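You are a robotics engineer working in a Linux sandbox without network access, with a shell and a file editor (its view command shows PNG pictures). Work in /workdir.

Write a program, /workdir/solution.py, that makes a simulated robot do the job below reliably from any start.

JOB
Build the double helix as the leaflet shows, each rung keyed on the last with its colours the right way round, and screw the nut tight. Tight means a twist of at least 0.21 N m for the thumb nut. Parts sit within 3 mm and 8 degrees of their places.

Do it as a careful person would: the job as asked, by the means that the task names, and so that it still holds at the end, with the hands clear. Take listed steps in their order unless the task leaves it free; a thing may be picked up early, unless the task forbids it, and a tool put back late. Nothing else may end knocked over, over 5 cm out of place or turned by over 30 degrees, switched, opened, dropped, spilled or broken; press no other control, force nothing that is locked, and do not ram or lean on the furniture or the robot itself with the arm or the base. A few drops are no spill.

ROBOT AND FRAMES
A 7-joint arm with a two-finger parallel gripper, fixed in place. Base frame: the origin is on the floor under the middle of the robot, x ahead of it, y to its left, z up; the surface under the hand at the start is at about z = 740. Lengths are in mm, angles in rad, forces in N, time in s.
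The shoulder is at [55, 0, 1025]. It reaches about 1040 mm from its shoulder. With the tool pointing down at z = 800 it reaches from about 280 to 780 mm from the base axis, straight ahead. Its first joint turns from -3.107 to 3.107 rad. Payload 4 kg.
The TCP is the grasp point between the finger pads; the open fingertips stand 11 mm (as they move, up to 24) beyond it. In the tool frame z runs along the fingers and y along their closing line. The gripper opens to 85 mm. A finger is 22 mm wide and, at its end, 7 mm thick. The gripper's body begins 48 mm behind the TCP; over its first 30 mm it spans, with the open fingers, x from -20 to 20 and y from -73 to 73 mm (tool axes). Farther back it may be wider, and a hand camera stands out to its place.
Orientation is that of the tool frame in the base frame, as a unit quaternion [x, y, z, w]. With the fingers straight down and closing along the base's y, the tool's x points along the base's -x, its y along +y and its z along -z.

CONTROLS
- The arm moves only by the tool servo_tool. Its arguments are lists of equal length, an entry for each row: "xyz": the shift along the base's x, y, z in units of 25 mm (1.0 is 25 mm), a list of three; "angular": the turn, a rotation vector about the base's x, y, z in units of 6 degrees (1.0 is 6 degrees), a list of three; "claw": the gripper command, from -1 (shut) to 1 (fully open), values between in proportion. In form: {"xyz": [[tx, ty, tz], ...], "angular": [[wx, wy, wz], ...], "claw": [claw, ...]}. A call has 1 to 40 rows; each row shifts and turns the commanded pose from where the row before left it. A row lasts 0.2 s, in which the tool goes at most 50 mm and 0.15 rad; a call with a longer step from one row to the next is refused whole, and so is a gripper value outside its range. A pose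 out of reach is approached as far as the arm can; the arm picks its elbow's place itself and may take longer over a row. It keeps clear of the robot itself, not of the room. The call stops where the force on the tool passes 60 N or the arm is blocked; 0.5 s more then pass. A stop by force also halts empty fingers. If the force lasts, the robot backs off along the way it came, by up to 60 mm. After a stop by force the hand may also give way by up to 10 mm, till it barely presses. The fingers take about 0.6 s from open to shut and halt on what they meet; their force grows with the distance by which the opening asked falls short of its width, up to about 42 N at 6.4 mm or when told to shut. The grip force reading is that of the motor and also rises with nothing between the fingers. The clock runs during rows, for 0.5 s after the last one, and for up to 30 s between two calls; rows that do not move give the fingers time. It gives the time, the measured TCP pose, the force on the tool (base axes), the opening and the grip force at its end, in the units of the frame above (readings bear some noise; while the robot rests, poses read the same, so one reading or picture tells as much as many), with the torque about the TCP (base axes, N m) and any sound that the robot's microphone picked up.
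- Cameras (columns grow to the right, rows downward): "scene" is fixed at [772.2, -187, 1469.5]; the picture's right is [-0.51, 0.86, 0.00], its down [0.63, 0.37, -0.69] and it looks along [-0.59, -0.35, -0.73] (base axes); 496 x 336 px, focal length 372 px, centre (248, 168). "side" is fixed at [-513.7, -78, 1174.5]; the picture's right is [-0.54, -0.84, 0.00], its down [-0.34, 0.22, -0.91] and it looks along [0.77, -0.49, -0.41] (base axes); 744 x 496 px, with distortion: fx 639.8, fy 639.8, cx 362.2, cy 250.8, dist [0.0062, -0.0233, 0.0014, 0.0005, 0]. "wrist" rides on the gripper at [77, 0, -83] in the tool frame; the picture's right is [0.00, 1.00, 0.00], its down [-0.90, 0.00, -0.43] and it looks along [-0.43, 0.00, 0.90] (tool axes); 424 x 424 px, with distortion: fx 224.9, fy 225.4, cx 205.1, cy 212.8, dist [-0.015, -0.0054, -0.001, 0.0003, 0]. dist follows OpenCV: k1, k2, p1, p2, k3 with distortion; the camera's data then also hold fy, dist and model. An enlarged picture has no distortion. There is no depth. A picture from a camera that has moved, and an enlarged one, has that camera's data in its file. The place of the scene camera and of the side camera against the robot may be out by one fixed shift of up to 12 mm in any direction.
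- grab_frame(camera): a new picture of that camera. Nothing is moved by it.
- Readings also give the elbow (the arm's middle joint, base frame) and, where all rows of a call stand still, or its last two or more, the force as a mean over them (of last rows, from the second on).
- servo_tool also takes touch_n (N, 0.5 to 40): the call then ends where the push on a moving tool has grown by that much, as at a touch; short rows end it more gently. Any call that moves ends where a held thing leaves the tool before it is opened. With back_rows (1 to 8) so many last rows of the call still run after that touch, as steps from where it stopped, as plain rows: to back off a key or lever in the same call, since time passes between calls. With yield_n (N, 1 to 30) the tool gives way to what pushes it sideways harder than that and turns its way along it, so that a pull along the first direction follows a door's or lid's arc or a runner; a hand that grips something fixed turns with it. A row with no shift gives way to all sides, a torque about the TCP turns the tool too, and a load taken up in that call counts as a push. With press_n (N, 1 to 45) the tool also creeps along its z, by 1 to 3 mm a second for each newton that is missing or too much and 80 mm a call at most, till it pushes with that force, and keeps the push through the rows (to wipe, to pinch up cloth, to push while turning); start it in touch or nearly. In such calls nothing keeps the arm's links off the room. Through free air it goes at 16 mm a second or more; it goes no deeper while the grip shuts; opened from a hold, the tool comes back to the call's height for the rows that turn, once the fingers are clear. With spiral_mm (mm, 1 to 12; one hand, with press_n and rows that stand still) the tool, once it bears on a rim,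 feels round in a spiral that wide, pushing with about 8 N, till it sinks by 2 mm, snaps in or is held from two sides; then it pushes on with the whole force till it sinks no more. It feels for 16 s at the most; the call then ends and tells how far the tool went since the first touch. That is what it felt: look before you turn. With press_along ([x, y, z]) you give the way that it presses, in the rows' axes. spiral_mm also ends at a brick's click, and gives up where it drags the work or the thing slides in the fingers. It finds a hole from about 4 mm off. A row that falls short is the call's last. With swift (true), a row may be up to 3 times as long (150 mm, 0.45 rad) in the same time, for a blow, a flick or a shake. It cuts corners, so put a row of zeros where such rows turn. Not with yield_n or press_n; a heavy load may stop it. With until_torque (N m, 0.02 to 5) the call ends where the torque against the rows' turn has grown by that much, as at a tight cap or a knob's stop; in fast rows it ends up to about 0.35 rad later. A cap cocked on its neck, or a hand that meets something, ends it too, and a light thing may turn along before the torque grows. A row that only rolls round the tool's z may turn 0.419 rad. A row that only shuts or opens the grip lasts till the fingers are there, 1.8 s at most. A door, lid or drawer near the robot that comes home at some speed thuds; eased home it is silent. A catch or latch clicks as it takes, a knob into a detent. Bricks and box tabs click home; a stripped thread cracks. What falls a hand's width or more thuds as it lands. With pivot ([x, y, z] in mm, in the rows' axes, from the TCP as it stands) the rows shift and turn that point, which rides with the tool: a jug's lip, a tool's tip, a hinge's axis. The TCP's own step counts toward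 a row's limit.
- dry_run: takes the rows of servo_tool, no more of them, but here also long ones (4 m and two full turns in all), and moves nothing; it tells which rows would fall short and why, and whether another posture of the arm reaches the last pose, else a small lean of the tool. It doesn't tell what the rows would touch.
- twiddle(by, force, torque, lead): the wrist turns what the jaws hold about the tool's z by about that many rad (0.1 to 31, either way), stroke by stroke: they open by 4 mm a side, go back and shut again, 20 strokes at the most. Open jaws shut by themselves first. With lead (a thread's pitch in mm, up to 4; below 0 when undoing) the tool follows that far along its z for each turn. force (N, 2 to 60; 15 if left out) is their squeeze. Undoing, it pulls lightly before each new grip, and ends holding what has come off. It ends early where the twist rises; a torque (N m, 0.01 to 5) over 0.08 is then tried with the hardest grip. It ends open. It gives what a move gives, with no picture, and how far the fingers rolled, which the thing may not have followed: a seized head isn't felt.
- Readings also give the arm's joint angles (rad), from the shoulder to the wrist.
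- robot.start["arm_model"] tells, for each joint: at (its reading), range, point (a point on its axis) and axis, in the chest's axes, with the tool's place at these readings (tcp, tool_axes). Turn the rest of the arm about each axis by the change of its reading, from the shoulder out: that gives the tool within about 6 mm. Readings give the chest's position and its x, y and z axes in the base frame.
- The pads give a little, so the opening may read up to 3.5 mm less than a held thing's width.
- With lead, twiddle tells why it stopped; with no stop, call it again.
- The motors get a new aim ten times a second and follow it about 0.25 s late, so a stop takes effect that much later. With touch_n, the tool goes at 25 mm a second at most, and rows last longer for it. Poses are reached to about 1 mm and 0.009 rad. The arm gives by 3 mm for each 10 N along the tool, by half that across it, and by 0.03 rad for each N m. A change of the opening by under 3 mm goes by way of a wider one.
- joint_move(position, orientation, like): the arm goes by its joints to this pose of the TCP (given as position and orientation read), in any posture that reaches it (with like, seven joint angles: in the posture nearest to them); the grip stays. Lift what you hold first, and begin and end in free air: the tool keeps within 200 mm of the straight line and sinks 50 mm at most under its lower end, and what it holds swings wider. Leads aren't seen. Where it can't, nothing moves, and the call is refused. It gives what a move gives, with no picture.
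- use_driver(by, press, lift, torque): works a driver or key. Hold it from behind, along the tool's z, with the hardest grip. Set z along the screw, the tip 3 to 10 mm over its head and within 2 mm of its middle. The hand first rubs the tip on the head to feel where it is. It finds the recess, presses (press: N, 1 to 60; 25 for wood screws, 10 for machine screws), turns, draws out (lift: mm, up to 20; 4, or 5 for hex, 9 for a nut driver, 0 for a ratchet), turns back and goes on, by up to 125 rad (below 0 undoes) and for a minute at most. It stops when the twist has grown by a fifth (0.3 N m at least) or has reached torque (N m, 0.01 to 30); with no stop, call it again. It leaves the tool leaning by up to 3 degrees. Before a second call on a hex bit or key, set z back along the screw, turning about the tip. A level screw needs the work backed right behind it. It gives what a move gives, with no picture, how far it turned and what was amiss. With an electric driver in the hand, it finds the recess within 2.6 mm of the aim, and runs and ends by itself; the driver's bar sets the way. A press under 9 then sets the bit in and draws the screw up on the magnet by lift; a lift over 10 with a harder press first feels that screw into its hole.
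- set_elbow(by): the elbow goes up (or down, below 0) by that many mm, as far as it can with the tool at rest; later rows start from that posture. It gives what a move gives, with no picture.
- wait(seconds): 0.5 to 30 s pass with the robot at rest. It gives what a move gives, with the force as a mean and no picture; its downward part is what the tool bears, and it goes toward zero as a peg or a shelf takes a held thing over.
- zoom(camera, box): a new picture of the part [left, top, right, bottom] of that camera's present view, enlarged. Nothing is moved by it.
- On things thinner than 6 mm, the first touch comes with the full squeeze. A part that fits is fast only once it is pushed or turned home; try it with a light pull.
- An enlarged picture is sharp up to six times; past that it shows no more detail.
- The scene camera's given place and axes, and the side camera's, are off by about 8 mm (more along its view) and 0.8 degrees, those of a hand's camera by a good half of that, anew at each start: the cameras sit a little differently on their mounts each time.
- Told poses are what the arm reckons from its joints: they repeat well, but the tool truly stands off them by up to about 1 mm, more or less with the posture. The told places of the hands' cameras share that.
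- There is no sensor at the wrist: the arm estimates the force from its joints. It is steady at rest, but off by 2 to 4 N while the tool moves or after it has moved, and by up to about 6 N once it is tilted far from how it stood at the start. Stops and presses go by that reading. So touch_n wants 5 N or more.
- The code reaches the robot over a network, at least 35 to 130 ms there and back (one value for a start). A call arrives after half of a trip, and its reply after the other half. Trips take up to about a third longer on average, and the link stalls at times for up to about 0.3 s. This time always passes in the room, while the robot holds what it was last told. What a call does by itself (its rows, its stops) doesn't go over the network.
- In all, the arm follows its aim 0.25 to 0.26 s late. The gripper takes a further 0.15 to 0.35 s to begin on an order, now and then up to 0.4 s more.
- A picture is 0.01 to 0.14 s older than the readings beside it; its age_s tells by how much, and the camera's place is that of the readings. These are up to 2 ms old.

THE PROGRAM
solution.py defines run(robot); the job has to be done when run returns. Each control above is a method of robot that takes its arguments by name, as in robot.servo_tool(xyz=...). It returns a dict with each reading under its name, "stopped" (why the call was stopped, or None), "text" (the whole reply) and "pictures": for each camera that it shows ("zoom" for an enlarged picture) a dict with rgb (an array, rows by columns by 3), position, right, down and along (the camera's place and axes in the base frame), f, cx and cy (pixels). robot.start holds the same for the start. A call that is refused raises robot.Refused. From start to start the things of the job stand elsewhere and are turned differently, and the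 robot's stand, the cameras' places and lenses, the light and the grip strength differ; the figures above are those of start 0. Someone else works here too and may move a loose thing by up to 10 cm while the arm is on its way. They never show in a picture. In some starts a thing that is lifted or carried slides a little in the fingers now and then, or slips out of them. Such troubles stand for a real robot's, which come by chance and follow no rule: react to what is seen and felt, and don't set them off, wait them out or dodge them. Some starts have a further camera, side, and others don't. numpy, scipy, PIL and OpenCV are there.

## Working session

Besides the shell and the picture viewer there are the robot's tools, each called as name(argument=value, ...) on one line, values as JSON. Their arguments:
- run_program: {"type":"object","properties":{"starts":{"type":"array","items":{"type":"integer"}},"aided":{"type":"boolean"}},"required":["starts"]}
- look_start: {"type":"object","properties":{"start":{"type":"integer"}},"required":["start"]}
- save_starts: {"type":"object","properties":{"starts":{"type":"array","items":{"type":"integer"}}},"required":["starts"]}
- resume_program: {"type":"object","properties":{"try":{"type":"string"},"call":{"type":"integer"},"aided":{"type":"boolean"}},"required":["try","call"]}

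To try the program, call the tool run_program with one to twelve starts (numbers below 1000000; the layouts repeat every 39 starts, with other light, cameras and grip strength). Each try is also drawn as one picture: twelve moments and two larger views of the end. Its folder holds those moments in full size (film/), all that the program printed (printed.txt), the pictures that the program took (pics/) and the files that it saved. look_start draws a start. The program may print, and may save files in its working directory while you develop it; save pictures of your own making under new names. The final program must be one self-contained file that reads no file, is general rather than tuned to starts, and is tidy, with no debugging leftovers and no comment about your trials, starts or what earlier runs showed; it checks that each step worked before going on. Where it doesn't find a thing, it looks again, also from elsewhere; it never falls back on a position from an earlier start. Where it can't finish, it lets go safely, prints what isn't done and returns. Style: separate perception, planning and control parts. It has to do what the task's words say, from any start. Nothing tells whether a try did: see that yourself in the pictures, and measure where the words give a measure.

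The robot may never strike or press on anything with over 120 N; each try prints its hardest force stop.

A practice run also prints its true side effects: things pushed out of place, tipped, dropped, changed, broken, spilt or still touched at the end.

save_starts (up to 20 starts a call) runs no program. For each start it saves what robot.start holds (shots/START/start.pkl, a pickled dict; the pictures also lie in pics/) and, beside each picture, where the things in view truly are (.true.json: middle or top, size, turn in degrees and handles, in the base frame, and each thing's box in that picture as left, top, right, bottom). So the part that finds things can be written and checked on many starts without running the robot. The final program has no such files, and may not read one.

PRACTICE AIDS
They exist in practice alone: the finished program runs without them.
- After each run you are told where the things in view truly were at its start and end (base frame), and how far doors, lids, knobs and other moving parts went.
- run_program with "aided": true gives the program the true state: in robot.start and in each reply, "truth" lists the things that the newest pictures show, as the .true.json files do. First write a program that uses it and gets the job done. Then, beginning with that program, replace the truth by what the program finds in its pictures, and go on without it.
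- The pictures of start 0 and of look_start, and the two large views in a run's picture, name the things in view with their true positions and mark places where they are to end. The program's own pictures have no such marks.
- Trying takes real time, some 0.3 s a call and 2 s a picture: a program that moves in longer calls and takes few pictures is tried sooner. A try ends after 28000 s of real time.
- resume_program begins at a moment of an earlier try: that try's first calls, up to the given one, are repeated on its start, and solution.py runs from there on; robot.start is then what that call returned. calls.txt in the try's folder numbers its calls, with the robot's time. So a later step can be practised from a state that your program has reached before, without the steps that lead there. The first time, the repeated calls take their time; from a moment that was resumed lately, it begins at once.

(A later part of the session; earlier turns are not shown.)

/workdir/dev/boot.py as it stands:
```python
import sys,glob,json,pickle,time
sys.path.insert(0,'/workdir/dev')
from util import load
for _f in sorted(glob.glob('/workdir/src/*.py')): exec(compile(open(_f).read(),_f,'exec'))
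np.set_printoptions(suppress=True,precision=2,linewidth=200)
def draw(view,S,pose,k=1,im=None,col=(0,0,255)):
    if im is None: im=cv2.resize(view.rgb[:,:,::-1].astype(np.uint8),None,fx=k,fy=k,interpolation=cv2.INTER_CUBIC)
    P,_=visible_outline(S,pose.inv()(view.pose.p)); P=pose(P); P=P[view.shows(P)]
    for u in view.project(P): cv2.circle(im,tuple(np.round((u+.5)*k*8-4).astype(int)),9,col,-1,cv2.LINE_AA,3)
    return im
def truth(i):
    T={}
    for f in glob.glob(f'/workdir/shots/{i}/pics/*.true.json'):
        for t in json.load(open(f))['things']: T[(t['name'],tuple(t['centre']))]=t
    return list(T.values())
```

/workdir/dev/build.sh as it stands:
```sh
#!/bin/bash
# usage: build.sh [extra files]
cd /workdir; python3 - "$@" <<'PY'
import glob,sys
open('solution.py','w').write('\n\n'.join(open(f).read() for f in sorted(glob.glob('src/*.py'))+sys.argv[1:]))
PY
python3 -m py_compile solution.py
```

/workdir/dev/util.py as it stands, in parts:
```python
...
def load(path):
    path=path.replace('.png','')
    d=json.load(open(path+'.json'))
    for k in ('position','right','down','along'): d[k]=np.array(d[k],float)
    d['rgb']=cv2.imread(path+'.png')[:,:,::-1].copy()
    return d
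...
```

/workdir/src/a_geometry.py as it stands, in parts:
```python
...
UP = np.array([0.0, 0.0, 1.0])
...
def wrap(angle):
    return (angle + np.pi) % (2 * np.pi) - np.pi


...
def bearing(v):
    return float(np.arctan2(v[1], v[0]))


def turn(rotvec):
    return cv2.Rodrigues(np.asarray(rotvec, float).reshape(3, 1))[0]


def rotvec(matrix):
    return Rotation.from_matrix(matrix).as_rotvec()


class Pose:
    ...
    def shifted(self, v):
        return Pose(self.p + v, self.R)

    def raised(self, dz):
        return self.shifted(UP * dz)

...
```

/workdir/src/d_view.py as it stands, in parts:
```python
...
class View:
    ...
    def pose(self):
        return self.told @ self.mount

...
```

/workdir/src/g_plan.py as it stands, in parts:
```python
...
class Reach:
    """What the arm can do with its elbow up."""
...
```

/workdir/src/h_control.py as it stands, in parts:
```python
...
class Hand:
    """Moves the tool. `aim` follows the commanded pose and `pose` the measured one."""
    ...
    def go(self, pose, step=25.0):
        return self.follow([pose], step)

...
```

View /workdir/start0/pics/000_scene.png

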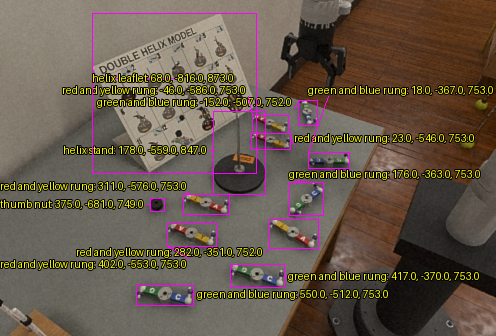

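View /workdir/runs/007_start0/film.png

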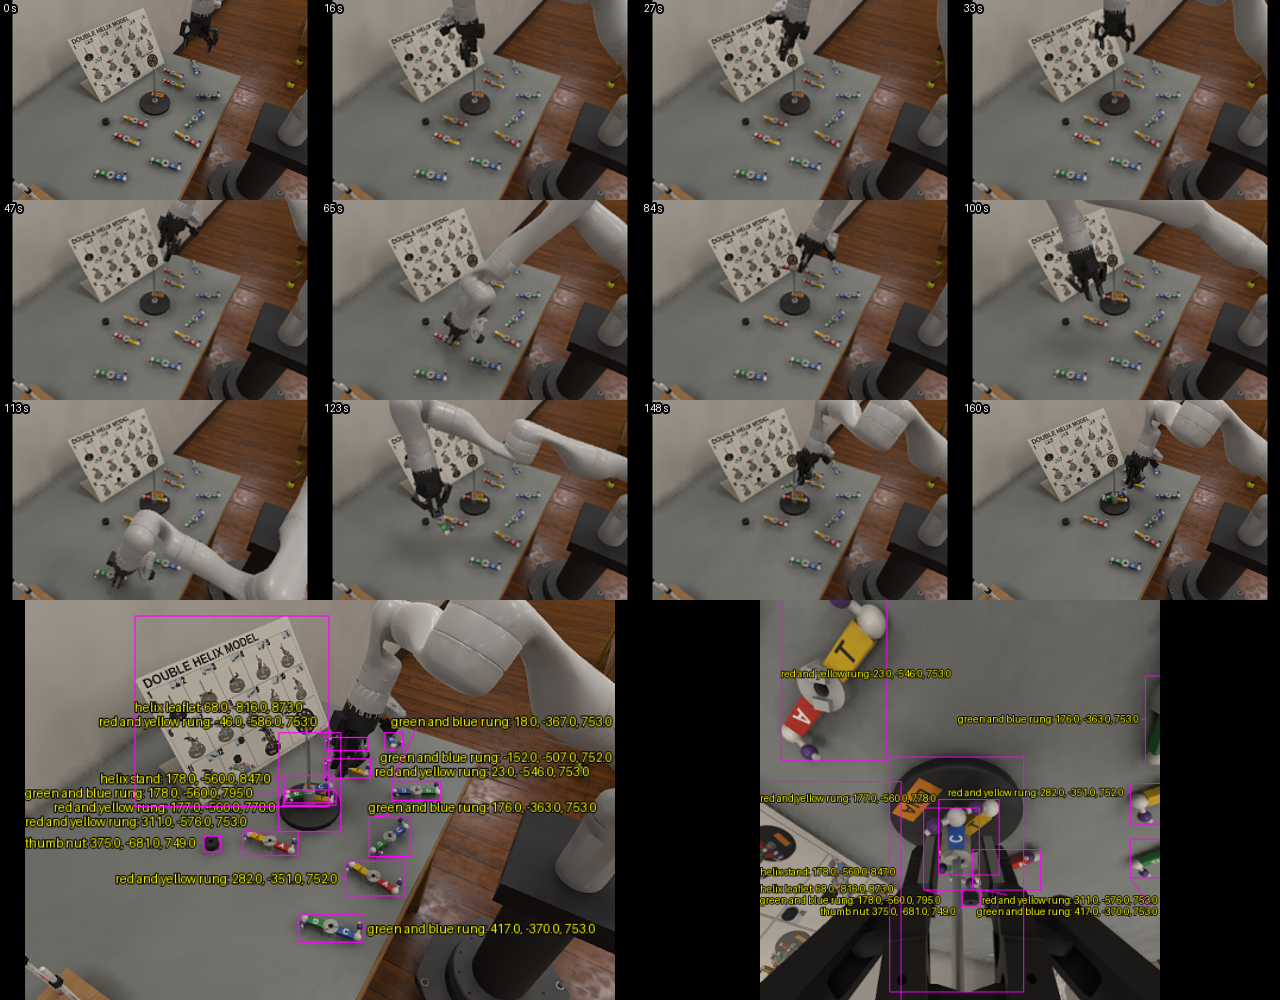

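```bash
cd /workdir && cat > dev/dbg.py <<'E'
def show(tag,h):
    o=h.reply; print(tag,o['position'],'err',(h.pose.p-h.aim.p).round(1),'F',o['force'],o['ft_torque'],o['opening'],o['gripper_force'],(o['stopped'] or '')[:50],o['time'],[l for l in o['text'].split('\n') if l.split(':')[0] not in ('time','position','orientation','force','ft_torque','opening','gripper_force','joint angles','elbow','chest position','chest axes',"joints allow a turn about the tool's z of") and not l.startswith('stopped')])
def P(p): return '%s %s'%(p.p.round(2),np.degrees(rotvec(turn(-UP*p.yaw)@p.R))[:2].round(2))+' yaw %.2f'%np.degrees(p.yaw)
np.set_printoptions(suppress=True,precision=2,linewidth=200)
E
cat > dev/x2.py <<'E'
def run(robot):
    hand=Hand(robot)
    for k in range(34):
        hand.go(hand.aim.raised(-1.0)); 
        o=hand.reply; print(k,round(hand.aim.p[2],1),o['position'],o['force'],o['ft_torque'],o['stopped'])
        if np.linalg.norm(o['force'])>25: break
E
dev/build.sh dev/dbg.py dev/x2.py
```

```text
(no output)
```

resume_program(try="007_start0", call=48, aided=true)

```text
start 0: the program ran to its end; ended at 109 s after 34 calls; force stops 0; side effects: none; picture: runs/008_start0/film.png
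truly, at the start (base frame, mm): helix stand middle [178.0, -559.0, 847.0], turned -75.0 degrees; red and yellow rung middle [282.0, -351.0, 752.0], turned 82.0 degrees; green and blue rung middle [-152.0, -507.0, 752.0], turned -149.0 degrees; red and yellow rung middle [23.0, -546.0, 753.0], turned -89.0 degrees; green and blue rung middle [550.0, -512.0, 753.0], turned -75.0 degrees; green and blue rung middle [176.0, -363.0, 753.0], turned -20.0 degrees; red and yellow rung middle [311.0, -576.0, 753.0], turned 95.0 degrees; green and blue rung middle [18.0, -367.0, 753.0], turned 120.0 degrees; red and yellow rung middle [-46.0, -586.0, 753.0], turned -98.0 degrees; red and yellow rung middle [402.0, -553.0, 753.0], turned -86.0 degrees; green and blue rung middle [417.0, -370.0, 753.0], turned -81.0 degrees; thumb nut middle [375.0, -681.0, 749.0], turned 58.0 degrees; helix leaflet middle [68.0, -816.0, 873.0], turned 166.0 degrees
truly, at the end (base frame, mm): helix stand middle [178.0, -559.0, 847.0], turned -75.0 degrees; red and yellow rung middle [282.0, -351.0, 752.0], turned 82.0 degrees; green and blue rung middle [-152.0, -507.0, 752.0], turned -149.0 degrees; red and yellow rung middle [23.0, -546.0, 753.0], turned -89.0 degrees; green and blue rung middle [550.0, -512.0, 753.0], turned -75.0 degrees; green and blue rung middle [176.0, -363.0, 753.0], turned -20.0 degrees; red and yellow rung middle [311.0, -576.0, 753.0], turned 95.0 degrees; green and blue rung middle [18.0, -367.0, 753.0], turned 120.0 degrees; red and yellow rung middle [-46.0, -586.0, 753.0], turned -98.0 degrees; red and yellow rung middle [177.0, -559.0, 778.0], turned -75.0 degrees; green and blue rung middle [417.0, -370.0, 753.0], turned -81.0 degrees; thumb nut middle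 [375.0, -681.0, 749.0], turned 58.0 degrees; helix leaflet middle [68.0, -816.0, 873.0], turned 166.0 degrees
.7, -527.8, 986.4] [0.0, 0.9, -1.7] [-0.18, -0.21, 0.16] None
1 985.5 [168.8, -527.8, 985.3] [0.4, -0.1, -0.6] [0.03, -0.21, 0.27] None
2 984.5 [168.7, -527.7, 984.0] [0.7, 0.6, 0.6] [-0.11, -0.11, 0.09] None
3 983.5 [168.6, -527.8, 983.0] [0.1, 0.0, 0.0] [-0.08, -0.18, 0.19] None
4 982.5 [168.7, -527.6, 982.1] [-0.3, 0.7, 0.2] [-0.13, -0.21, 0.18] None
5 981.5 [168.6, -527.7, 981.0] [-0.1, 1.0, 0.6] [-0.16, -0.12, 0.17] None
6 980.5 [168.8, -527.6, 979.9] [-0.6, 1.1, 1.0] [-0.25, -0.23, 0.25] None
7 979.5 [168.8, -527.5, 978.8] [-0.2, -0.4, 1.4] [0.06, -0.1, 0.16] None
8 978.5 [168.8, -527.4, 978.7] [-0.1, -0.5, 1.2] [0.12, -0.12, 0.18] None
9 977.5 [168.7, -527.6, 977.4] [0.3, 0.3, 1.2] [-0.07, -0.1, 0.2] None
10 976.5 [168.9, -527.7, 976.3] [-0.5, 0.4, -0.6] [-0.16, -0.24, 0.22] None
11 975.5 [168.8, -527.8, 974.7] [0.5, 0.7, 0.9] [-0.1, 0.04, 0.22] None
12 974.5 [168.9, -527.6, 974.1] [0.2, 0.3, 0.3] [-0.06, -0.12, 0.15] None
13 973.5 [168.9, -527.7, 973.2] [0.2, 1.3, -0.2] [-0.35, -0.11, 0.24] None
14 972.5 [168.7, -527.5, 972.1] [0.8, 0.5, 1.0] [-0.15, -0.15, 0.11] None
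15 971.5 [168.9, -527.4, 970.8] [0.5, 0.7, 0.5] [-0.15, -0.11, 0.31] None
16 970.5 [168.7, -527.6, 969.7] [0.0, 0.7, 1.0] [-0.07, -0.2, 0.13] None
17 969.5 [168.7, -527.6, 969.8] [0.3, 0.6, 1.0] [-0.06, -0.23, 0.11] None
18 968.5 [168.7, -527.4, 968.7] [0.1, 0.5, 0.8] [-0.1, -0.23, 0.13] None
19 967.5 [168.9, -527.7, 967.3] [0.1, 0.3, -0.1] [-0.17, -0.12, 0.16] None
20 966.5 [169.0, -527.6, 966.2] [-0.2, 0.4, -0.1] [-0.32, -0.13, 0.17] None
21 965.5 [169.0, -527.6, 965.1] [0.2, 0.7, 1.6] [-0.12, -0.01, 0.21] None
22 964.5 [168.9, -527.5, 964.1] [0.7, 0.9, 1.0] [-0.11, 0.05, 0.19] None
23 963.5 [168.9, -527.6, 963.1] [1.0, 1.2, -0.1] [-0.22, 0.06, 0.2] None
24 962.5 [168.9, -527.3, 961.8] [0.3, 1.1, 0.5] [-0.22, -0.12, 0.25] None
25 961.5 [168.9, -527.4, 960.9] [-0.3, -0.5, 0.4] [-0.09, -0.17, 0.25] None
26 960.5 [168.9, -527.3, 959.9] [0.7, 0.1, 0.2] [-0.06, -0.05, 0.21] None
27 959.5 [169.0, -527.3, 959.9] [0.1, -0.6, 0.2] [0.01, -0.12, 0.22] None
28 958.5 [169.0, -527.5, 958.6] [-0.3, -0.6, 0.9] [0.07, -0.22, 0.08] None
29 957.5 [168.9, -527.4, 957.5] [0.3, -0.6, 0.7] [0.13, -0.11, 0.16] None
30 956.5 [168.9, -527.5, 956.5] [1.2, -0.3, 0.9] [0.08, -0.07, 0.23] None
31 955.5 [168.9, -527.5, 955.2] [0.6, 0.2, 0.1] [-0.01, -0.02, 0.22] None
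32 954.5 [169.0, -527.4, 954.3] [-0.3, 0.0, 1.5] [0.12, -0.27, 0.2] None
33 953.5 [169.0, -527.5, 953.2] [0.3, 0.5, 0.7] [-0.03, -0.17, 0.17] None
```

View /workdir/runs/008_start0/film.png

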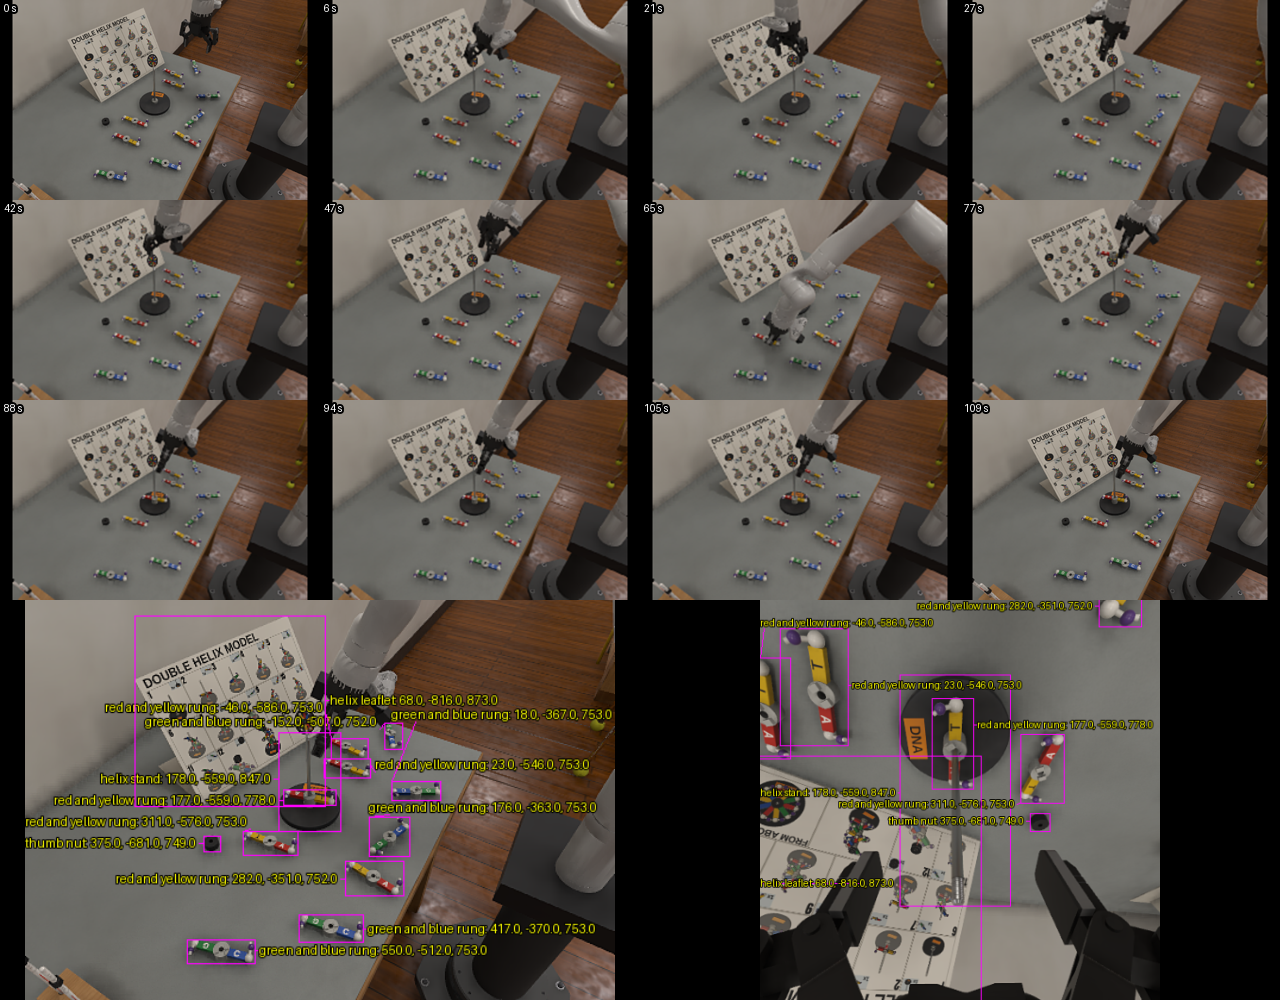

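```bash
cd /workdir && ls runs/008_start0 runs/008_start0/*/ | head -60; head -5 runs/008_start0/printed.txt; sed -n 44,56p runs/008_start0/calls.txt
```

```text
runs/008_start0:
calls.txt
film
film.png
printed.txt
solution.py

runs/008_start0/film/:
00_0s.png
01_6s.png
02_21s.png
03_27s.png
04_42s.png
05_47s.png
06_65s.png
07_77s.png
08_88s.png
09_94s.png
10_105s.png
11_109s.png
0 986.5 [168.7, -527.8, 986.4] [0.0, 0.9, -1.7] [-0.18, -0.21, 0.16] None
1 985.5 [168.8, -527.8, 985.3] [0.4, -0.1, -0.6] [0.03, -0.21, 0.27] None
2 984.5 [168.7, -527.7, 984.0] [0.7, 0.6, 0.6] [-0.11, -0.11, 0.09] None
3 983.5 [168.6, -527.8, 983.0] [0.1, 0.0, 0.0] [-0.08, -0.18, 0.19] None
4 982.5 [168.7, -527.6, 982.1] [-0.3, 0.7, 0.2] [-0.13, -0.21, 0.18] None
44 78.0 s zoom
45 78.1 s zoom
46 79.5 s servo_tool
47 80.5 s servo_tool
48 81.3 s servo_tool
49 82.7 s servo_tool
50 83.5 s servo_tool
51 84.3 s servo_tool
52 85.2 s servo_tool
53 85.9 s servo_tool
54 86.7 s servo_tool
55 87.5 s servo_tool
56 88.3 s servo_tool
```

```bash
cd /workdir && cat > dev/x2.py <<'E'
def run(robot):
    hand=Hand(robot); hand.claw=-1
    for k in range(40):
        hand.go(hand.aim.raised(-1.0)); 
        o=hand.reply; print(k,round(hand.aim.p[2],1),o['position'],o['force'],o['stopped'] or '')
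        if np.linalg.norm(o['force'])>25: break
E
dev/build.sh dev/dbg.py dev/x2.py
```

```text
(no output)
```

resume_program(try="007_start0", call=48)

```text
start 0: the program ran to its end; ended at 114 s after 40 calls; force stops 0; side effects: hx rung is still touched; picture: runs/009_start0/film.png
truly, at the start (base frame, mm): helix stand middle [178.0, -559.0, 847.0], turned -75.0 degrees; red and yellow rung middle [282.0, -351.0, 752.0], turned 82.0 degrees; green and blue rung middle [-152.0, -507.0, 752.0], turned -149.0 degrees; red and yellow rung middle [23.0, -546.0, 753.0], turned -89.0 degrees; green and blue rung middle [550.0, -512.0, 753.0], turned -75.0 degrees; green and blue rung middle [176.0, -363.0, 753.0], turned -20.0 degrees; red and yellow rung middle [311.0, -576.0, 753.0], turned 95.0 degrees; green and blue rung middle [18.0, -367.0, 753.0], turned 120.0 degrees; red and yellow rung middle [-46.0, -586.0, 753.0], turned -98.0 degrees; red and yellow rung middle [402.0, -553.0, 753.0], turned -86.0 degrees; green and blue rung middle [417.0, -370.0, 753.0], turned -81.0 degrees; thumb nut middle [375.0, -681.0, 749.0], turned 58.0 degrees; helix leaflet middle [68.0, -816.0, 873.0], turned 166.0 degrees
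truly, at the end (base frame, mm): helix stand middle [178.0, -560.0, 847.0], turned -75.0 degrees; red and yellow rung middle [282.0, -351.0, 752.0], turned 82.0 degrees; green and blue rung middle [-152.0, -507.0, 752.0], turned -149.0 degrees; red and yellow rung middle [23.0, -546.0, 753.0], turned -89.0 degrees; green and blue rung middle [550.0, -512.0, 753.0], turned -75.0 degrees; green and blue rung middle [176.0, -363.0, 753.0], turned -20.0 degrees; red and yellow rung middle [311.0, -576.0, 753.0], turned 95.0 degrees; green and blue rung middle [18.0, -367.0, 753.0], turned 120.0 degrees; red and yellow rung middle [-46.0, -586.0, 753.0], turned -98.0 degrees; red and yellow rung middle [178.0, -560.0, 931.0], turned -74.0 degrees; green and blue rung middle [417.0, -370.0, 753.0], turned -81.0 degrees; thumb nut middle [375.0, -681.0, 749.0], turned 58.0 degrees; helix leaflet middle [68.0, -816.0, 873.0], turned 166.0 degrees
0 986.5 [168.7, -527.8, 986.3] [0.0, 1.2, 0.0] 
1 985.5 [168.9, -527.9, 985.1] [-0.5, 0.8, -0.3] 
2 984.5 [168.8, -527.7, 983.7] [1.0, 0.9, 0.1] 
3 983.5 [168.7, -527.5, 982.7] [0.3, 0.7, 0.0] 
4 982.5 [168.9, -527.8, 981.6] [0.2, -0.1, 0.7] 
5 981.5 [168.9, -527.8, 981.7] [0.2, -0.1, 0.9] 
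6 980.5 [168.9, -527.6, 980.6] [0.3, 1.1, 0.5] 
7 979.5 [168.5, -527.5, 979.1] [0.4, 0.2, 0.5] 
8 978.5 [168.9, -527.5, 978.0] [0.2, 0.2, 0.2] 
9 977.5 [168.7, -527.5, 976.7] [-0.6, 0.2, 1.0] 
10 976.5 [168.9, -527.6, 975.7] [-0.8, 0.1, 0.2] 
11 975.5 [168.9, -527.5, 975.7] [-0.5, 0.2, -0.4] 
12 974.5 [168.6, -527.7, 974.4] [0.7, 1.0, 1.2] 
13 973.5 [168.6, -527.8, 973.0] [0.0, 0.7, 0.7] 
14 972.5 [168.7, -527.7, 972.1] [0.7, 1.5, 0.7] 
15 971.5 [168.7, -527.6, 970.8] [-0.5, 0.5, 0.2] 
16 970.5 [168.6, -527.6, 969.5] [-0.2, 1.0, 0.1] 
17 969.5 [168.6, -527.6, 969.5] [0.4, 0.6, 0.0] 
18 968.5 [168.8, -527.8, 968.5] [-0.3, 1.4, -0.4] 
19 967.5 [168.7, -527.9, 967.1] [0.6, 0.4, 0.3] 
20 966.5 [168.6, -527.5, 965.9] [-0.1, -0.1, 1.4] 
21 965.5 [168.6, -527.7, 965.0] [0.4, 0.9, -0.5] 
22 964.5 [168.8, -527.7, 963.8] [-0.2, 1.1, 0.9] 
23 963.5 [168.7, -527.7, 963.8] [0.1, 1.0, 1.0] 
24 962.5 [168.8, -527.7, 962.5] [0.2, 1.4, -0.3] 
25 961.5 [168.8, -527.7, 961.5] [0.7, 1.1, 0.2] 
26 960.5 [168.8, -527.5, 960.3] [0.3, 0.1, -0.3] 
27 959.5 [168.8, -527.5, 959.2] [0.1, 0.0, 0.5] 
28 958.5 [168.8, -527.7, 958.0] [0.5, 0.5, 0.7] 
29 957.5 [168.8, -527.4, 957.0] [0.8, 0.2, -0.2] 
30 956.5 [168.7, -527.6, 955.8] [-0.2, -0.1, 0.7] 
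31 955.5 [168.9, -527.6, 954.8] [0.2, 0.3, 0.4] 
32 954.5 [168.9, -527.5, 954.7] [0.0, 0.2, 0.0] 
33 953.5 [169.0, -527.7, 953.3] [0.8, 0.4, 0.9] 
34 952.5 [168.9, -527.5, 952.3] [0.2, 0.3, 1.3] 
35 951.5 [168.9, -527.6, 951.1] [-0.4, -0.8, 0.6] 
36 950.5 [168.8, -527.6, 949.9] [-0.4, 0.7, 0.3] 
37 949.5 [168.7, -527.4, 948.5] [-0.4, 0.2, 1.1] 
38 948.5 [168.8, -527.4, 948.6] [-0.5, -0.3, 2.0] 
39 947.5 [168.8, -527.5, 947.3] [0.4, 0.7, -0.7]
```

```bash
cd /workdir && cat > dev/x2.py <<'E'
def run(robot):
    hand=Hand(robot); hand.claw=-1
    base=hand.aim.shifted((0,0.3,0))
    hand.go(base.raised(-20),step=3)
    for off in ((0,-1.0),(0,1.0),(1.0,0),(-1.0,0),(0,-2),(2,0)):
        b=base.shifted((*off,0))
        hand.go(b.raised(-23),step=3)
        log=[]
        for k in range(24,34):
            hand.go(b.raised(-k)); 
            o=hand.reply; log.append('%.1f:%s'%(o['position'][2],','.join('%.0f'%f for f in o['force'])))
            if np.linalg.norm(o['force'])>22: break
        print(off,(hand.pose.p-b.p)[:2],' '.join(log))
        hand.go(base.raised(-20),step=3)
E
dev/build.sh dev/dbg.py dev/x2.py
```

```text
(no output)
```

resume_program(try="007_start0", call=48)

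```text
start 0: the program ran to its end; ended at 147 s after 73 calls; force stops 0; side effects: hx rung is still touched; picture: runs/010_start0/film.png
truly, at the start (base frame, mm): helix stand middle [178.0, -559.0, 847.0], turned -75.0 degrees; red and yellow rung middle [282.0, -351.0, 752.0], turned 82.0 degrees; green and blue rung middle [-152.0, -507.0, 752.0], turned -149.0 degrees; red and yellow rung middle [23.0, -546.0, 753.0], turned -89.0 degrees; green and blue rung middle [550.0, -512.0, 753.0], turned -75.0 degrees; green and blue rung middle [176.0, -363.0, 753.0], turned -20.0 degrees; red and yellow rung middle [311.0, -576.0, 753.0], turned 95.0 degrees; green and blue rung middle [18.0, -367.0, 753.0], turned 120.0 degrees; red and yellow rung middle [-46.0, -586.0, 753.0], turned -98.0 degrees; red and yellow rung middle [402.0, -553.0, 753.0], turned -86.0 degrees; green and blue rung middle [417.0, -370.0, 753.0], turned -81.0 degrees; thumb nut middle [375.0, -681.0, 749.0], turned 58.0 degrees; helix leaflet middle [68.0, -816.0, 873.0], turned 166.0 degrees
truly, at the end (base frame, mm): helix stand middle [178.0, -560.0, 847.0], turned -75.0 degrees; red and yellow rung middle [282.0, -351.0, 752.0], turned 82.0 degrees; green and blue rung middle [-152.0, -507.0, 752.0], turned -149.0 degrees; red and yellow rung middle [23.0, -546.0, 753.0], turned -89.0 degrees; green and blue rung middle [550.0, -512.0, 753.0], turned -75.0 degrees; green and blue rung middle [176.0, -363.0, 753.0], turned -20.0 degrees; red and yellow rung middle [311.0, -576.0, 753.0], turned 95.0 degrees; green and blue rung middle [18.0, -367.0, 753.0], turned 120.0 degrees; red and yellow rung middle [-46.0, -586.0, 753.0], turned -98.0 degrees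; red and yellow rung middle [178.0, -560.0, 951.0], turned -74.0 degrees; green and blue rung middle [417.0, -370.0, 753.0], turned -81.0 degrees; thumb nut middle [375.0, -681.0, 749.0], turned 58.0 degrees; helix leaflet middle [68.0, -816.0, 873.0], turned 166.0 degrees
(0, -1.0) [-0.2  0.9] 963.0:-2,3,0 962.2:-2,3,1 961.7:-2,4,1 961.0:-2,4,4 960.8:-2,3,4 960.7:-2,4,5 960.2:-2,1,2 955.9:-2,2,0 955.1:-1,3,2 954.7:-1,3,2
(0, 1.0) [-0.1  0. ] 962.7:1,-0,-0 961.8:-0,1,-1 960.8:0,0,-0 959.5:0,-1,1 958.5:0,1,-0 958.5:0,1,0 957.2:1,1,1 956.0:-0,1,0 954.9:1,1,0 953.7:0,-0,-0
(1.0, 0) [-0.7  0.3] 963.0:-1,0,1 961.7:0,1,1 961.2:-2,3,1 961.1:-2,1,2 958.2:-1,1,0 958.4:-2,2,1 957.7:-1,1,1 956.1:-2,0,1 955.1:-2,1,2 954.3:-1,1,0
(-1.0, 0) [0.3 0.3] 962.9:0,0,-0 961.8:0,0,-0 960.4:-1,1,-0 959.4:0,0,0 959.3:-0,1,0 958.2:-0,0,0 957.1:1,0,-0 955.9:-1,2,-0 954.8:0,2,0 953.7:-0,-0,0
(0, -2) [-0.1  1.6] 963.8:-1,4,1 962.7:-1,4,1 961.5:-0,4,1 960.7:-1,4,3 960.6:-1,5,4 960.5:-1,6,5 956.3:0,3,0 955.7:-0,5,3 954.6:1,4,0 953.9:0,7,2
(2, 0) [-1.5  0.1] 963.2:-3,2,1 962.6:-2,2,0 961.5:-2,1,2 960.9:-3,2,3 960.8:-3,2,3 960.7:-3,4,5 955.9:-2,2,-1 955.9:-3,2,0 955.4:-3,2,2 955.0:-2,4,2
```

```bash
cd /workdir && cat dev/util.py dev/t_detect.py && cat > dev/t_lay.py <<'E'
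exec(open('/workdir/dev/boot.py').read())
for i in range(20):
    st=pickle.load(open(f'/workdir/shots/{i}/start.pkl','rb'))
    r=Reach(st); T=truth(i); b0=bearing(np.array(st['position'])-r.shoulder)
    pol=lambda t:(np.linalg.norm((t['centre']-r.shoulder)[:2]),wrap(bearing(t['centre']-r.shoulder)-b0))
    ru=np.array([pol(t) for t in T if 'rung' in t['name'] or 'nut' in t['name']])
    s=[pol(t) for t in T if 'stand' in t['name']]; n=[pol(t) for t in T if 'nut' in t['name']]; l=[pol(t) for t in T if 'leaflet' in t['name']]
    print(i,np.round(st['position']),'sh',r.shoulder.round(),'b0 %.2f'%b0,len(ru),'r',ru[:,0].min().round(),ru[:,0].max().round(),'b %.2f %.2f'%(ru[:,1].min(),ru[:,1].max()),'stand',np.round(s,2),'nut',np.round(n,2),'leaf',np.round(l,2),list(st['pictures']))
print(r.upper,r.fore,r.hand, st['arm_model']['range'])
E
python3 dev/t_lay.py
```

```text
import json, cv2, numpy as np
def load(path):
    path=path.replace('.png','')
    d=json.load(open(path+'.json'))
    for k in ('position','right','down','along'): d[k]=np.array(d[k],float)
    d['rgb']=cv2.imread(path+'.png')[:,:,::-1].copy()
    return d
def proj(pic,P):
    d=np.asarray(P,float)-pic['position']; z=d@pic['along']
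    return np.stack([pic['cx']+pic['f']*(d@pic['right'])/z, pic['cy']+pic['f']*(d@pic['down'])/z],-1)
from boot import *
for i in range(20):
    s=pickle.load(open(f'shots/{i}/start.pkl','rb')); T=truth(i)
    tool=Pose(s['position'],Rotation.from_quat(s['orientation']).as_matrix())
    st=[t for t in T if 'stand' in t['name']][0]
    for cam in ('scene','wrist'):
        t0=time.time()
        v=View(s['pictures'][cam],screens=[(finger_screens(85,8),tool)] if cam=='wrist' else [])
        def err(name,p,yaw=None):
            t=min([t for t in T if name in t['name']],key=lambda t:np.linalg.norm(np.array(t['centre'][:2])-p.p[:2]))
            return np.linalg.norm(np.array(t['centre'][:2])-p.p[:2]), np.degrees(wrap(p.yaw-np.radians(t['yaw'])))
        R=find_rungs(v,740,(150,-250),850); S=find_stand(v,740,(150,-250),850); N=find_nuts(v,740,(150,-250),850)
        E=[(*err(c,p),q) for c,p,q in R]; good=[e for e in E if e[0]<35 and abs(e[1])<10]
        print(i,cam,'rungs',len(good),'q>=%.2f'%min([e[2] for e in good]+[1]),'false',['%.2f'%e[2] for e in E if e not in good],'stand',['%.0f %.0f q%.2f'%(*err('stand',p),q) for p,q in S],'nut',['%.0f q%.2f'%(err('nut',p)[0],q) for p,q in N],end=' ')
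        if cam=='scene':
            L,q=find_leaflet([v],740,st['centre'],450); c=L((0,96.5,0))
            print('leaf',c[:2].round(),round(np.degrees(L.yaw)),'%.2f'%q,[(t['centre'][:2],t['yaw']) for t in T if 'helix leaf' in t['name']],end='')
        print(' %.1fs'%(time.time()-t0))
0 [  38. -445. 1001.] sh [  60.    0. 1025.] b0 -1.62 11 r 369.0 750.0 b -0.35 0.82 stand [[571.4    0.26]] nut [[750.4    0.48]] leaf [[816.13   0.06]] ['scene', 'wrist', 'side']
1 [ 338. -311. 1058.] sh [  60.    0. 1025.] b0 -0.84 11 r 399.0 584.0 b -1.27 0.07 stand [[396.36  -0.69]] nut [[578.48  -0.18]] leaf [] ['scene', 'wrist', 'side']
2 [ 138. -439. 1028.] sh [  60.    0. 1025.] b0 -1.40 11 r 488.0 821.0 b -0.48 0.48 stand [[657.87   0.01]] nut [[821.15   0.35]] leaf [] ['scene', 'wrist', 'side']
3 [  33. -375. 1097.] sh [  60.   -0. 1025.] b0 -1.64 11 r 450.0 705.0 b -0.43 0.74 stand [[463.17   0.21]] nut [[694.87   0.67]] leaf [] ['scene', 'wrist', 'side']
4 [536.  86. 989.] sh [  60.    0. 1025.] b0 0.18 11 r 445.0 715.0 b -1.43 -0.24 stand [[631.97  -0.85]] nut [[715.17  -0.3 ]] leaf [] ['scene', 'wrist', 'side']
5 [ 368. -275. 1095.] sh [  60.    0. 1025.] b0 -0.73 11 r 283.0 607.0 b -0.68 0.86 stand [[470.54   0.1 ]] nut [[595.02   0.72]] leaf [[739.03  -0.05]] ['scene', 'wrist', 'side']
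6 [ 433. -328. 1055.] sh [  60.   -0. 1025.] b0 -0.72 11 r 365.0 701.0 b -1.15 0.01 stand [[571.71  -0.57]] nut [[701.1    0.01]] leaf [] ['scene', 'wrist', 'side']
7 [ 188. -419. 1029.] sh [  60.   -0. 1025.] b0 -1.27 11 r 430.0 771.0 b -0.68 0.47 stand [[547.62  -0.1 ]] nut [[771.4   0.4]] leaf [[831.6   -0.02]] ['scene', 'wrist', 'side']
8 [ 124. -443. 1025.] sh [  60.    0. 1025.] b0 -1.43 11 r 423.0 774.0 b -0.45 0.61 stand [[589.94   0.15]] nut [[770.86   0.29]] leaf [] ['scene', 'wrist', 'side']
9 [ 504. -204. 1020.] sh [  60.    0. 1025.] b0 -0.43 11 r 382.0 633.0 b -0.88 0.43 stand [[534.27  -0.29]] nut [[583.9    0.43]] leaf [[738.53  -0.21]] ['scene', 'wrist', 'side']
10 [ 460.   19. 1042.] sh [  60.   -0. 1025.] b0 0.05 11 r 423.0 763.0 b -1.30 -0.24 stand [[590.65  -0.77]] nut [[762.88  -0.32]] leaf [] ['scene', 'wrist', 'side']
11 [ 237. -395.  995.] sh [  60.   -0. 1025.] b0 -1.15 11 r 539.0 812.0 b -0.79 0.15 stand [[532.9   -0.28]] nut [[804.87   0.12]] leaf [] ['scene', 'wrist', 'side']
12 [ -73. -454.  995.] sh [  60.    0. 1025.] b0 -1.86 11 r 433.0 709.0 b -0.08 1.04 stand [[604.24   0.49]] nut [[708.99   0.89]] leaf [] ['scene', 'wrist', 'side']
13 [ -61. -371. 1060.] sh [  60.   -0. 1025.] b0 -1.89 11 r 402.0 640.0 b -0.24 1.02 stand [[383.12   0.34]] nut [[624.75   1.02]] leaf [] ['scene', 'wrist', 'side']
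14 [ 438.  -47. 1044.] sh [  60.    0. 1025.] b0 -0.12 11 r 334.0 603.0 b -1.37 0.01 stand [[517.51  -0.71]] nut [[566.22  -0.05]] leaf [] ['scene', 'wrist', 'side']
15 [ 379. -260. 1018.] sh [  60.    0. 1025.] b0 -0.68 11 r 462.0 772.0 b -1.28 -0.19 stand [[692.72  -0.77]] nut [[710.94  -0.35]] leaf [] ['scene', 'wrist', 'side']
16 [-120. -410. 1028.] sh [  60.    0. 1025.] b0 -1.99 11 r 422.0 761.0 b 0.16 1.24 stand [[441.2    0.79]] nut [[760.77   1.07]] leaf [] ['scene', 'wrist', 'side']
17 [ 460.    5. 1084.] sh [  60.   -0. 1025.] b0 0.01 11 r 454.0 766.0 b -1.19 -0.09 stand [[536.99  -0.65]] nut [[765.77  -0.15]] leaf [] ['scene', 'wrist', 'side']
18 [-102. -448.  991.] sh [  60.    0. 1025.] b0 -1.92 11 r 386.0 791.0 b -0.02 1.18 stand [[490.36   0.57]] nut [[791.08   0.99]] leaf [[797.55   0.38]] ['scene', 'wrist', 'side']
19 [ 217. -405. 1072.] sh [  60.   -0. 1025.] b0 -1.20 11 r 508.0 750.0 b -0.67 0.37 stand [[605.85  -0.18]] nut [[749.62   0.34]] leaf [] ['scene', 'wrist', 'side']
420.7776973751617 314.41921676629624 309.5001292406888 [[-3.05433, 3.05433], [-2.19911, 2.19911], [-3.05433, 3.05433], [0.03491, 2.53073], [-3.05433, 3.05433], [-2.04204, 2.04204], [-3.05433, 3.05433]]
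```

```bash
cd /workdir && time python3 dev/t_detect.py 2>&1 | cut -c1-260 | head -70
```

```text
0 scene rungs 6 q>=0.60 false ['0.43', '0.72', '0.70', '0.55'] stand ['16 1 q0.88'] nut ['36 q0.81', '422 q0.43', '874 q0.39', '811 q0.46', '208 q0.45', '1030 q0.49'] leaf [ 107. -783.] 168 0.68 [([68.0, -816.0], 166.0)] 4.2s
0 wrist rungs 6 q>=0.68 false ['0.30'] stand ['5 -1 q0.82', '394 125 q0.44'] nut ['207 q0.43', '291 q0.27', '586 q0.39']  2.1s
1 scene rungs 7 q>=0.71 false ['0.72', '0.76', '0.77'] stand ['29 0 q0.91'] nut ['39 q0.81', '371 q0.37', '247 q0.24', '546 q0.61', '559 q0.44', '332 q0.37'] leaf [  92. -790.] 168 0.71 [] 3.7s
1 wrist rungs 5 q>=0.70 false [] stand [] nut ['9 q0.72']  1.9s
2 scene rungs 10 q>=0.66 false ['0.43'] stand ['13 1 q0.92', '494 -48 q0.42'] nut ['21 q0.78', '1030 q0.47', '869 q0.47', '337 q0.37', '227 q0.54', '1032 q0.49'] leaf [ 111. -826.] -171 0.64 [] 4.3s
2 wrist rungs 5 q>=0.62 false [] stand ['3 -0 q0.87', '530 -3 q0.35'] nut ['243 q0.30', '353 q0.24', '334 q0.36']  2.2s
3 scene rungs 9 q>=0.67 false ['0.48'] stand ['10 -1 q0.89'] nut ['5 q0.88', '766 q0.42', '708 q0.47', '368 q0.46', '294 q0.25', '396 q0.43'] leaf [ 175. -858.] 173 0.70 [] 4.2s
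3 wrist rungs 5 q>=0.65 false [] stand ['6 -0 q0.83'] nut ['308 q0.12', '323 q0.28', '402 q0.35', '731 q0.28', '674 q0.14']  2.3s
4 scene rungs 8 q>=0.56 false [] stand ['14 1 q0.87'] nut ['8 q0.85', '405 q0.29', '410 q0.36', '347 q0.24', '334 q0.23', '574 q0.47'] leaf [ 819. -471.] -147 0.64 [] 4.0s
4 wrist rungs 2 q>=0.76 false [] stand [] nut []  1.5s
5 scene rungs 9 q>=0.61 false ['0.53'] stand ['22 1 q0.85', '543 -60 q0.24'] nut ['13 q0.46', '346 q0.42', '433 q0.37', '330 q0.49', '280 q0.30', '410 q0.27'] leaf [ 601. -505.] -143 0.70 [([586.0, -519.0], -145.0)] 3.6s
5 wrist rungs 8 q>=0.69 false [] stand ['2 0 q0.91'] nut ['497 q0.21', '355 q0.23', '284 q0.22']  1.3s
6 scene rungs 9 q>=0.51 false [] stand ['17 -0 q0.83'] nut ['16 q0.68', '782 q0.62', '396 q0.36', '356 q0.36', '331 q0.40', '139 q0.68'] leaf [ 325. -767.] -165 0.69 [] 3.4s
6 wrist rungs 4 q>=0.52 false [] stand ['331 107 q0.35'] nut ['334 q0.36', '342 q0.29', '378 q0.30']  2.2s
7 scene rungs 10 q>=0.67 false ['0.38'] stand ['6 -1 q0.89'] nut ['117 q0.52', '153 q0.50', '156 q0.36', '378 q0.34', '335 q0.32', '183 q0.36'] leaf [ 292. -792.] 175 0.53 [([284.0, -801.0], 173.0)] 5.2s
7 wrist rungs 6 q>=0.57 false [] stand ['3 -0 q0.86', '286 159 q0.31'] nut ['410 q0.17', '342 q0.20']  1.6s
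8 scene rungs 10 q>=0.48 false [] stand ['4 0 q0.90'] nut ['4 q0.62', '461 q0.40', '318 q0.50', '230 q0.52', '311 q0.44', '376 q0.40'] leaf [  87. -860.] -163 0.71 [] 6.0s
8 wrist rungs 4 q>=0.66 false [] stand ['4 1 q0.86', '348 -178 q0.18', '459 -172 q0.33'] nut ['194 q0.23', '178 q0.23', '267 q0.23']  1.3s
9 scene rungs 10 q>=0.73 false ['0.44'] stand ['4 0 q0.94'] nut ['16 q0.77', '389 q0.46', '352 q0.23', '404 q0.55', '443 q0.43', '523 q0.37'] leaf [ 639. -430.] -133 0.72 [([651.0, -443.0], -135.0)] 5.3s
9 wrist rungs 6 q>=0.73 false [] stand ['1 -0 q0.82'] nut ['448 q0.30', '414 q0.25', '326 q0.27', '332 q0.46']  1.9s
10 scene rungs 9 q>=0.59 false [] stand ['18 -1 q0.93', '521 129 q0.40'] nut ['25 q0.62', '303 q0.38', '329 q0.47', '390 q0.46', '257 q0.71'] leaf [ 735. -497.] -143 0.70 [] 3.1s
10 wrist rungs 2 q>=0.71 false [] stand ['460 132 q0.35'] nut ['290 q0.31']  1.5s
11 scene rungs 10 q>=0.60 false ['0.39'] stand ['27 -1 q0.87'] nut ['213 q0.53', '32 q0.59', '219 q0.48', '162 q0.56', '843 q0.17', '348 q0.19'] leaf [  42. -888.] -180 0.66 [] 4.1s
11 wrist rungs 2 q>=0.73 false [] stand ['2 -0 q0.82'] nut ['334 q0.49', '394 q0.22']  1.4s
12 scene rungs 10 q>=0.71 false [] stand ['14 0 q0.86'] nut ['12 q0.94', '1062 q0.55', '974 q0.55', '333 q0.44', '1166 q0.45', '308 q0.42'] leaf [ 295. -850.] 173 0.72 [] 2.8s
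12 wrist rungs 6 q>=0.54 false [] stand ['400 -55 q0.21'] nut ['322 q0.26']  3.5s
13 scene rungs 9 q>=0.51 false ['0.48', '0.50'] stand ['25 -9 q0.42'] nut ['241 q0.50', '22 q0.50', '54 q0.43', '734 q0.45', '672 q0.19', '363 q0.40'] leaf [  84. -824.] 176 0.71 [] 6.4s
13 wrist rungs 7 q>=0.32 false [] stand ['5 -1 q0.83', '224 180 q0.30'] nut ['572 q0.17', '376 q0.12', '669 q0.21', '362 q0.10', '465 q0.32']  4.0s
14 scene rungs 10 q>=0.47 false ['0.57'] stand ['11 -1 q0.85'] nut ['571 q0.59', '10 q0.60', '348 q0.49', '309 q0.54', '141 q0.39', '457 q0.50'] leaf [ 519. -613.] -136 0.73 [] 9.9s
14 wrist rungs 4 q>=0.74 false [] stand ['385 -179 q0.43'] nut ['3 q0.95', '336 q0.24', '311 q0.29', '346 q0.34']  2.4s
15 scene rungs 10 q>=0.63 false [] stand ['5 0 q0.88'] nut ['7 q0.94', '337 q0.44', '327 q0.38', '730 q0.48', '695 q0.47', '245 q0.32'] leaf [ 225. -914.] -178 0.70 [] 4.7s
15 wrist rungs 4 q>=0.65 false [] stand [] nut ['494 q0.36']  1.6s
16 scene rungs 10 q>=0.54 false [] stand ['6 -1 q0.89', '868 95 q0.50'] nut ['7 q0.92', '405 q0.21', '904 q0.37', '292 q0.38', '954 q0.42', '327 q0.34'] leaf [ 240. -823.] 165 0.65 [] 3.4s
16 wrist rungs 4 q>=0.57 false [] stand ['17 3 q0.48', '375 61 q0.34'] nut ['336 q0.27', '377 q0.37', '434 q0.21']  2.6s
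17 scene rungs 10 q>=0.63 false ['0.34'] stand ['17 0 q0.91', '441 -115 q0.33'] nut ['20 q0.62', '478 q0.29', '392 q0.33', '362 q0.33', '475 q0.38', '482 q0.38'] leaf [ 751. -452.] -131 0.73 [] 4.8s
17 wrist rungs 5 q>=0.74 false [] stand ['9 0 q0.52'] nut ['3 q0.94', '384 q0.29', '335 q0.26', '440 q0.29']  1.6s
18 scene rungs 7 q>=0.60 false [] stand ['25 1 q0.85', '562 157 q0.44'] nut ['27 q0.73', '417 q0.46', '392 q0.43', '313 q0.39', '801 q0.28', '878 q0.29'] leaf [ 117. -790.] 169 0.67 [([87.0, -797.0], 167.0)] 5.7s
18 wrist rungs 5 q>=0.67 false ['0.39'] stand ['4 1 q0.88', '394 113 q0.42'] nut ['366 q0.40', '751 q0.45', '460 q0.29', '439 q0.32']  2.0s
19 scene rungs 10 q>=0.48 false [] stand ['7 1 q0.91'] nut ['898 q0.49', '11 q0.96', '928 q0.46', '1278 q0.45', '1112 q0.42', '1142 q0.39'] leaf [ 286. -843.] -171 0.73 [] 4.4s
19 wrist rungs 6 q>=0.68 false ['0.29'] stand ['3 0 q0.81'] nut ['335 q0.15', '344 q0.27', '393 q0.23', '434 q0.14']  1.7s
real	2m14.303s
user	2m8.309s
sys	0m3.460s
```

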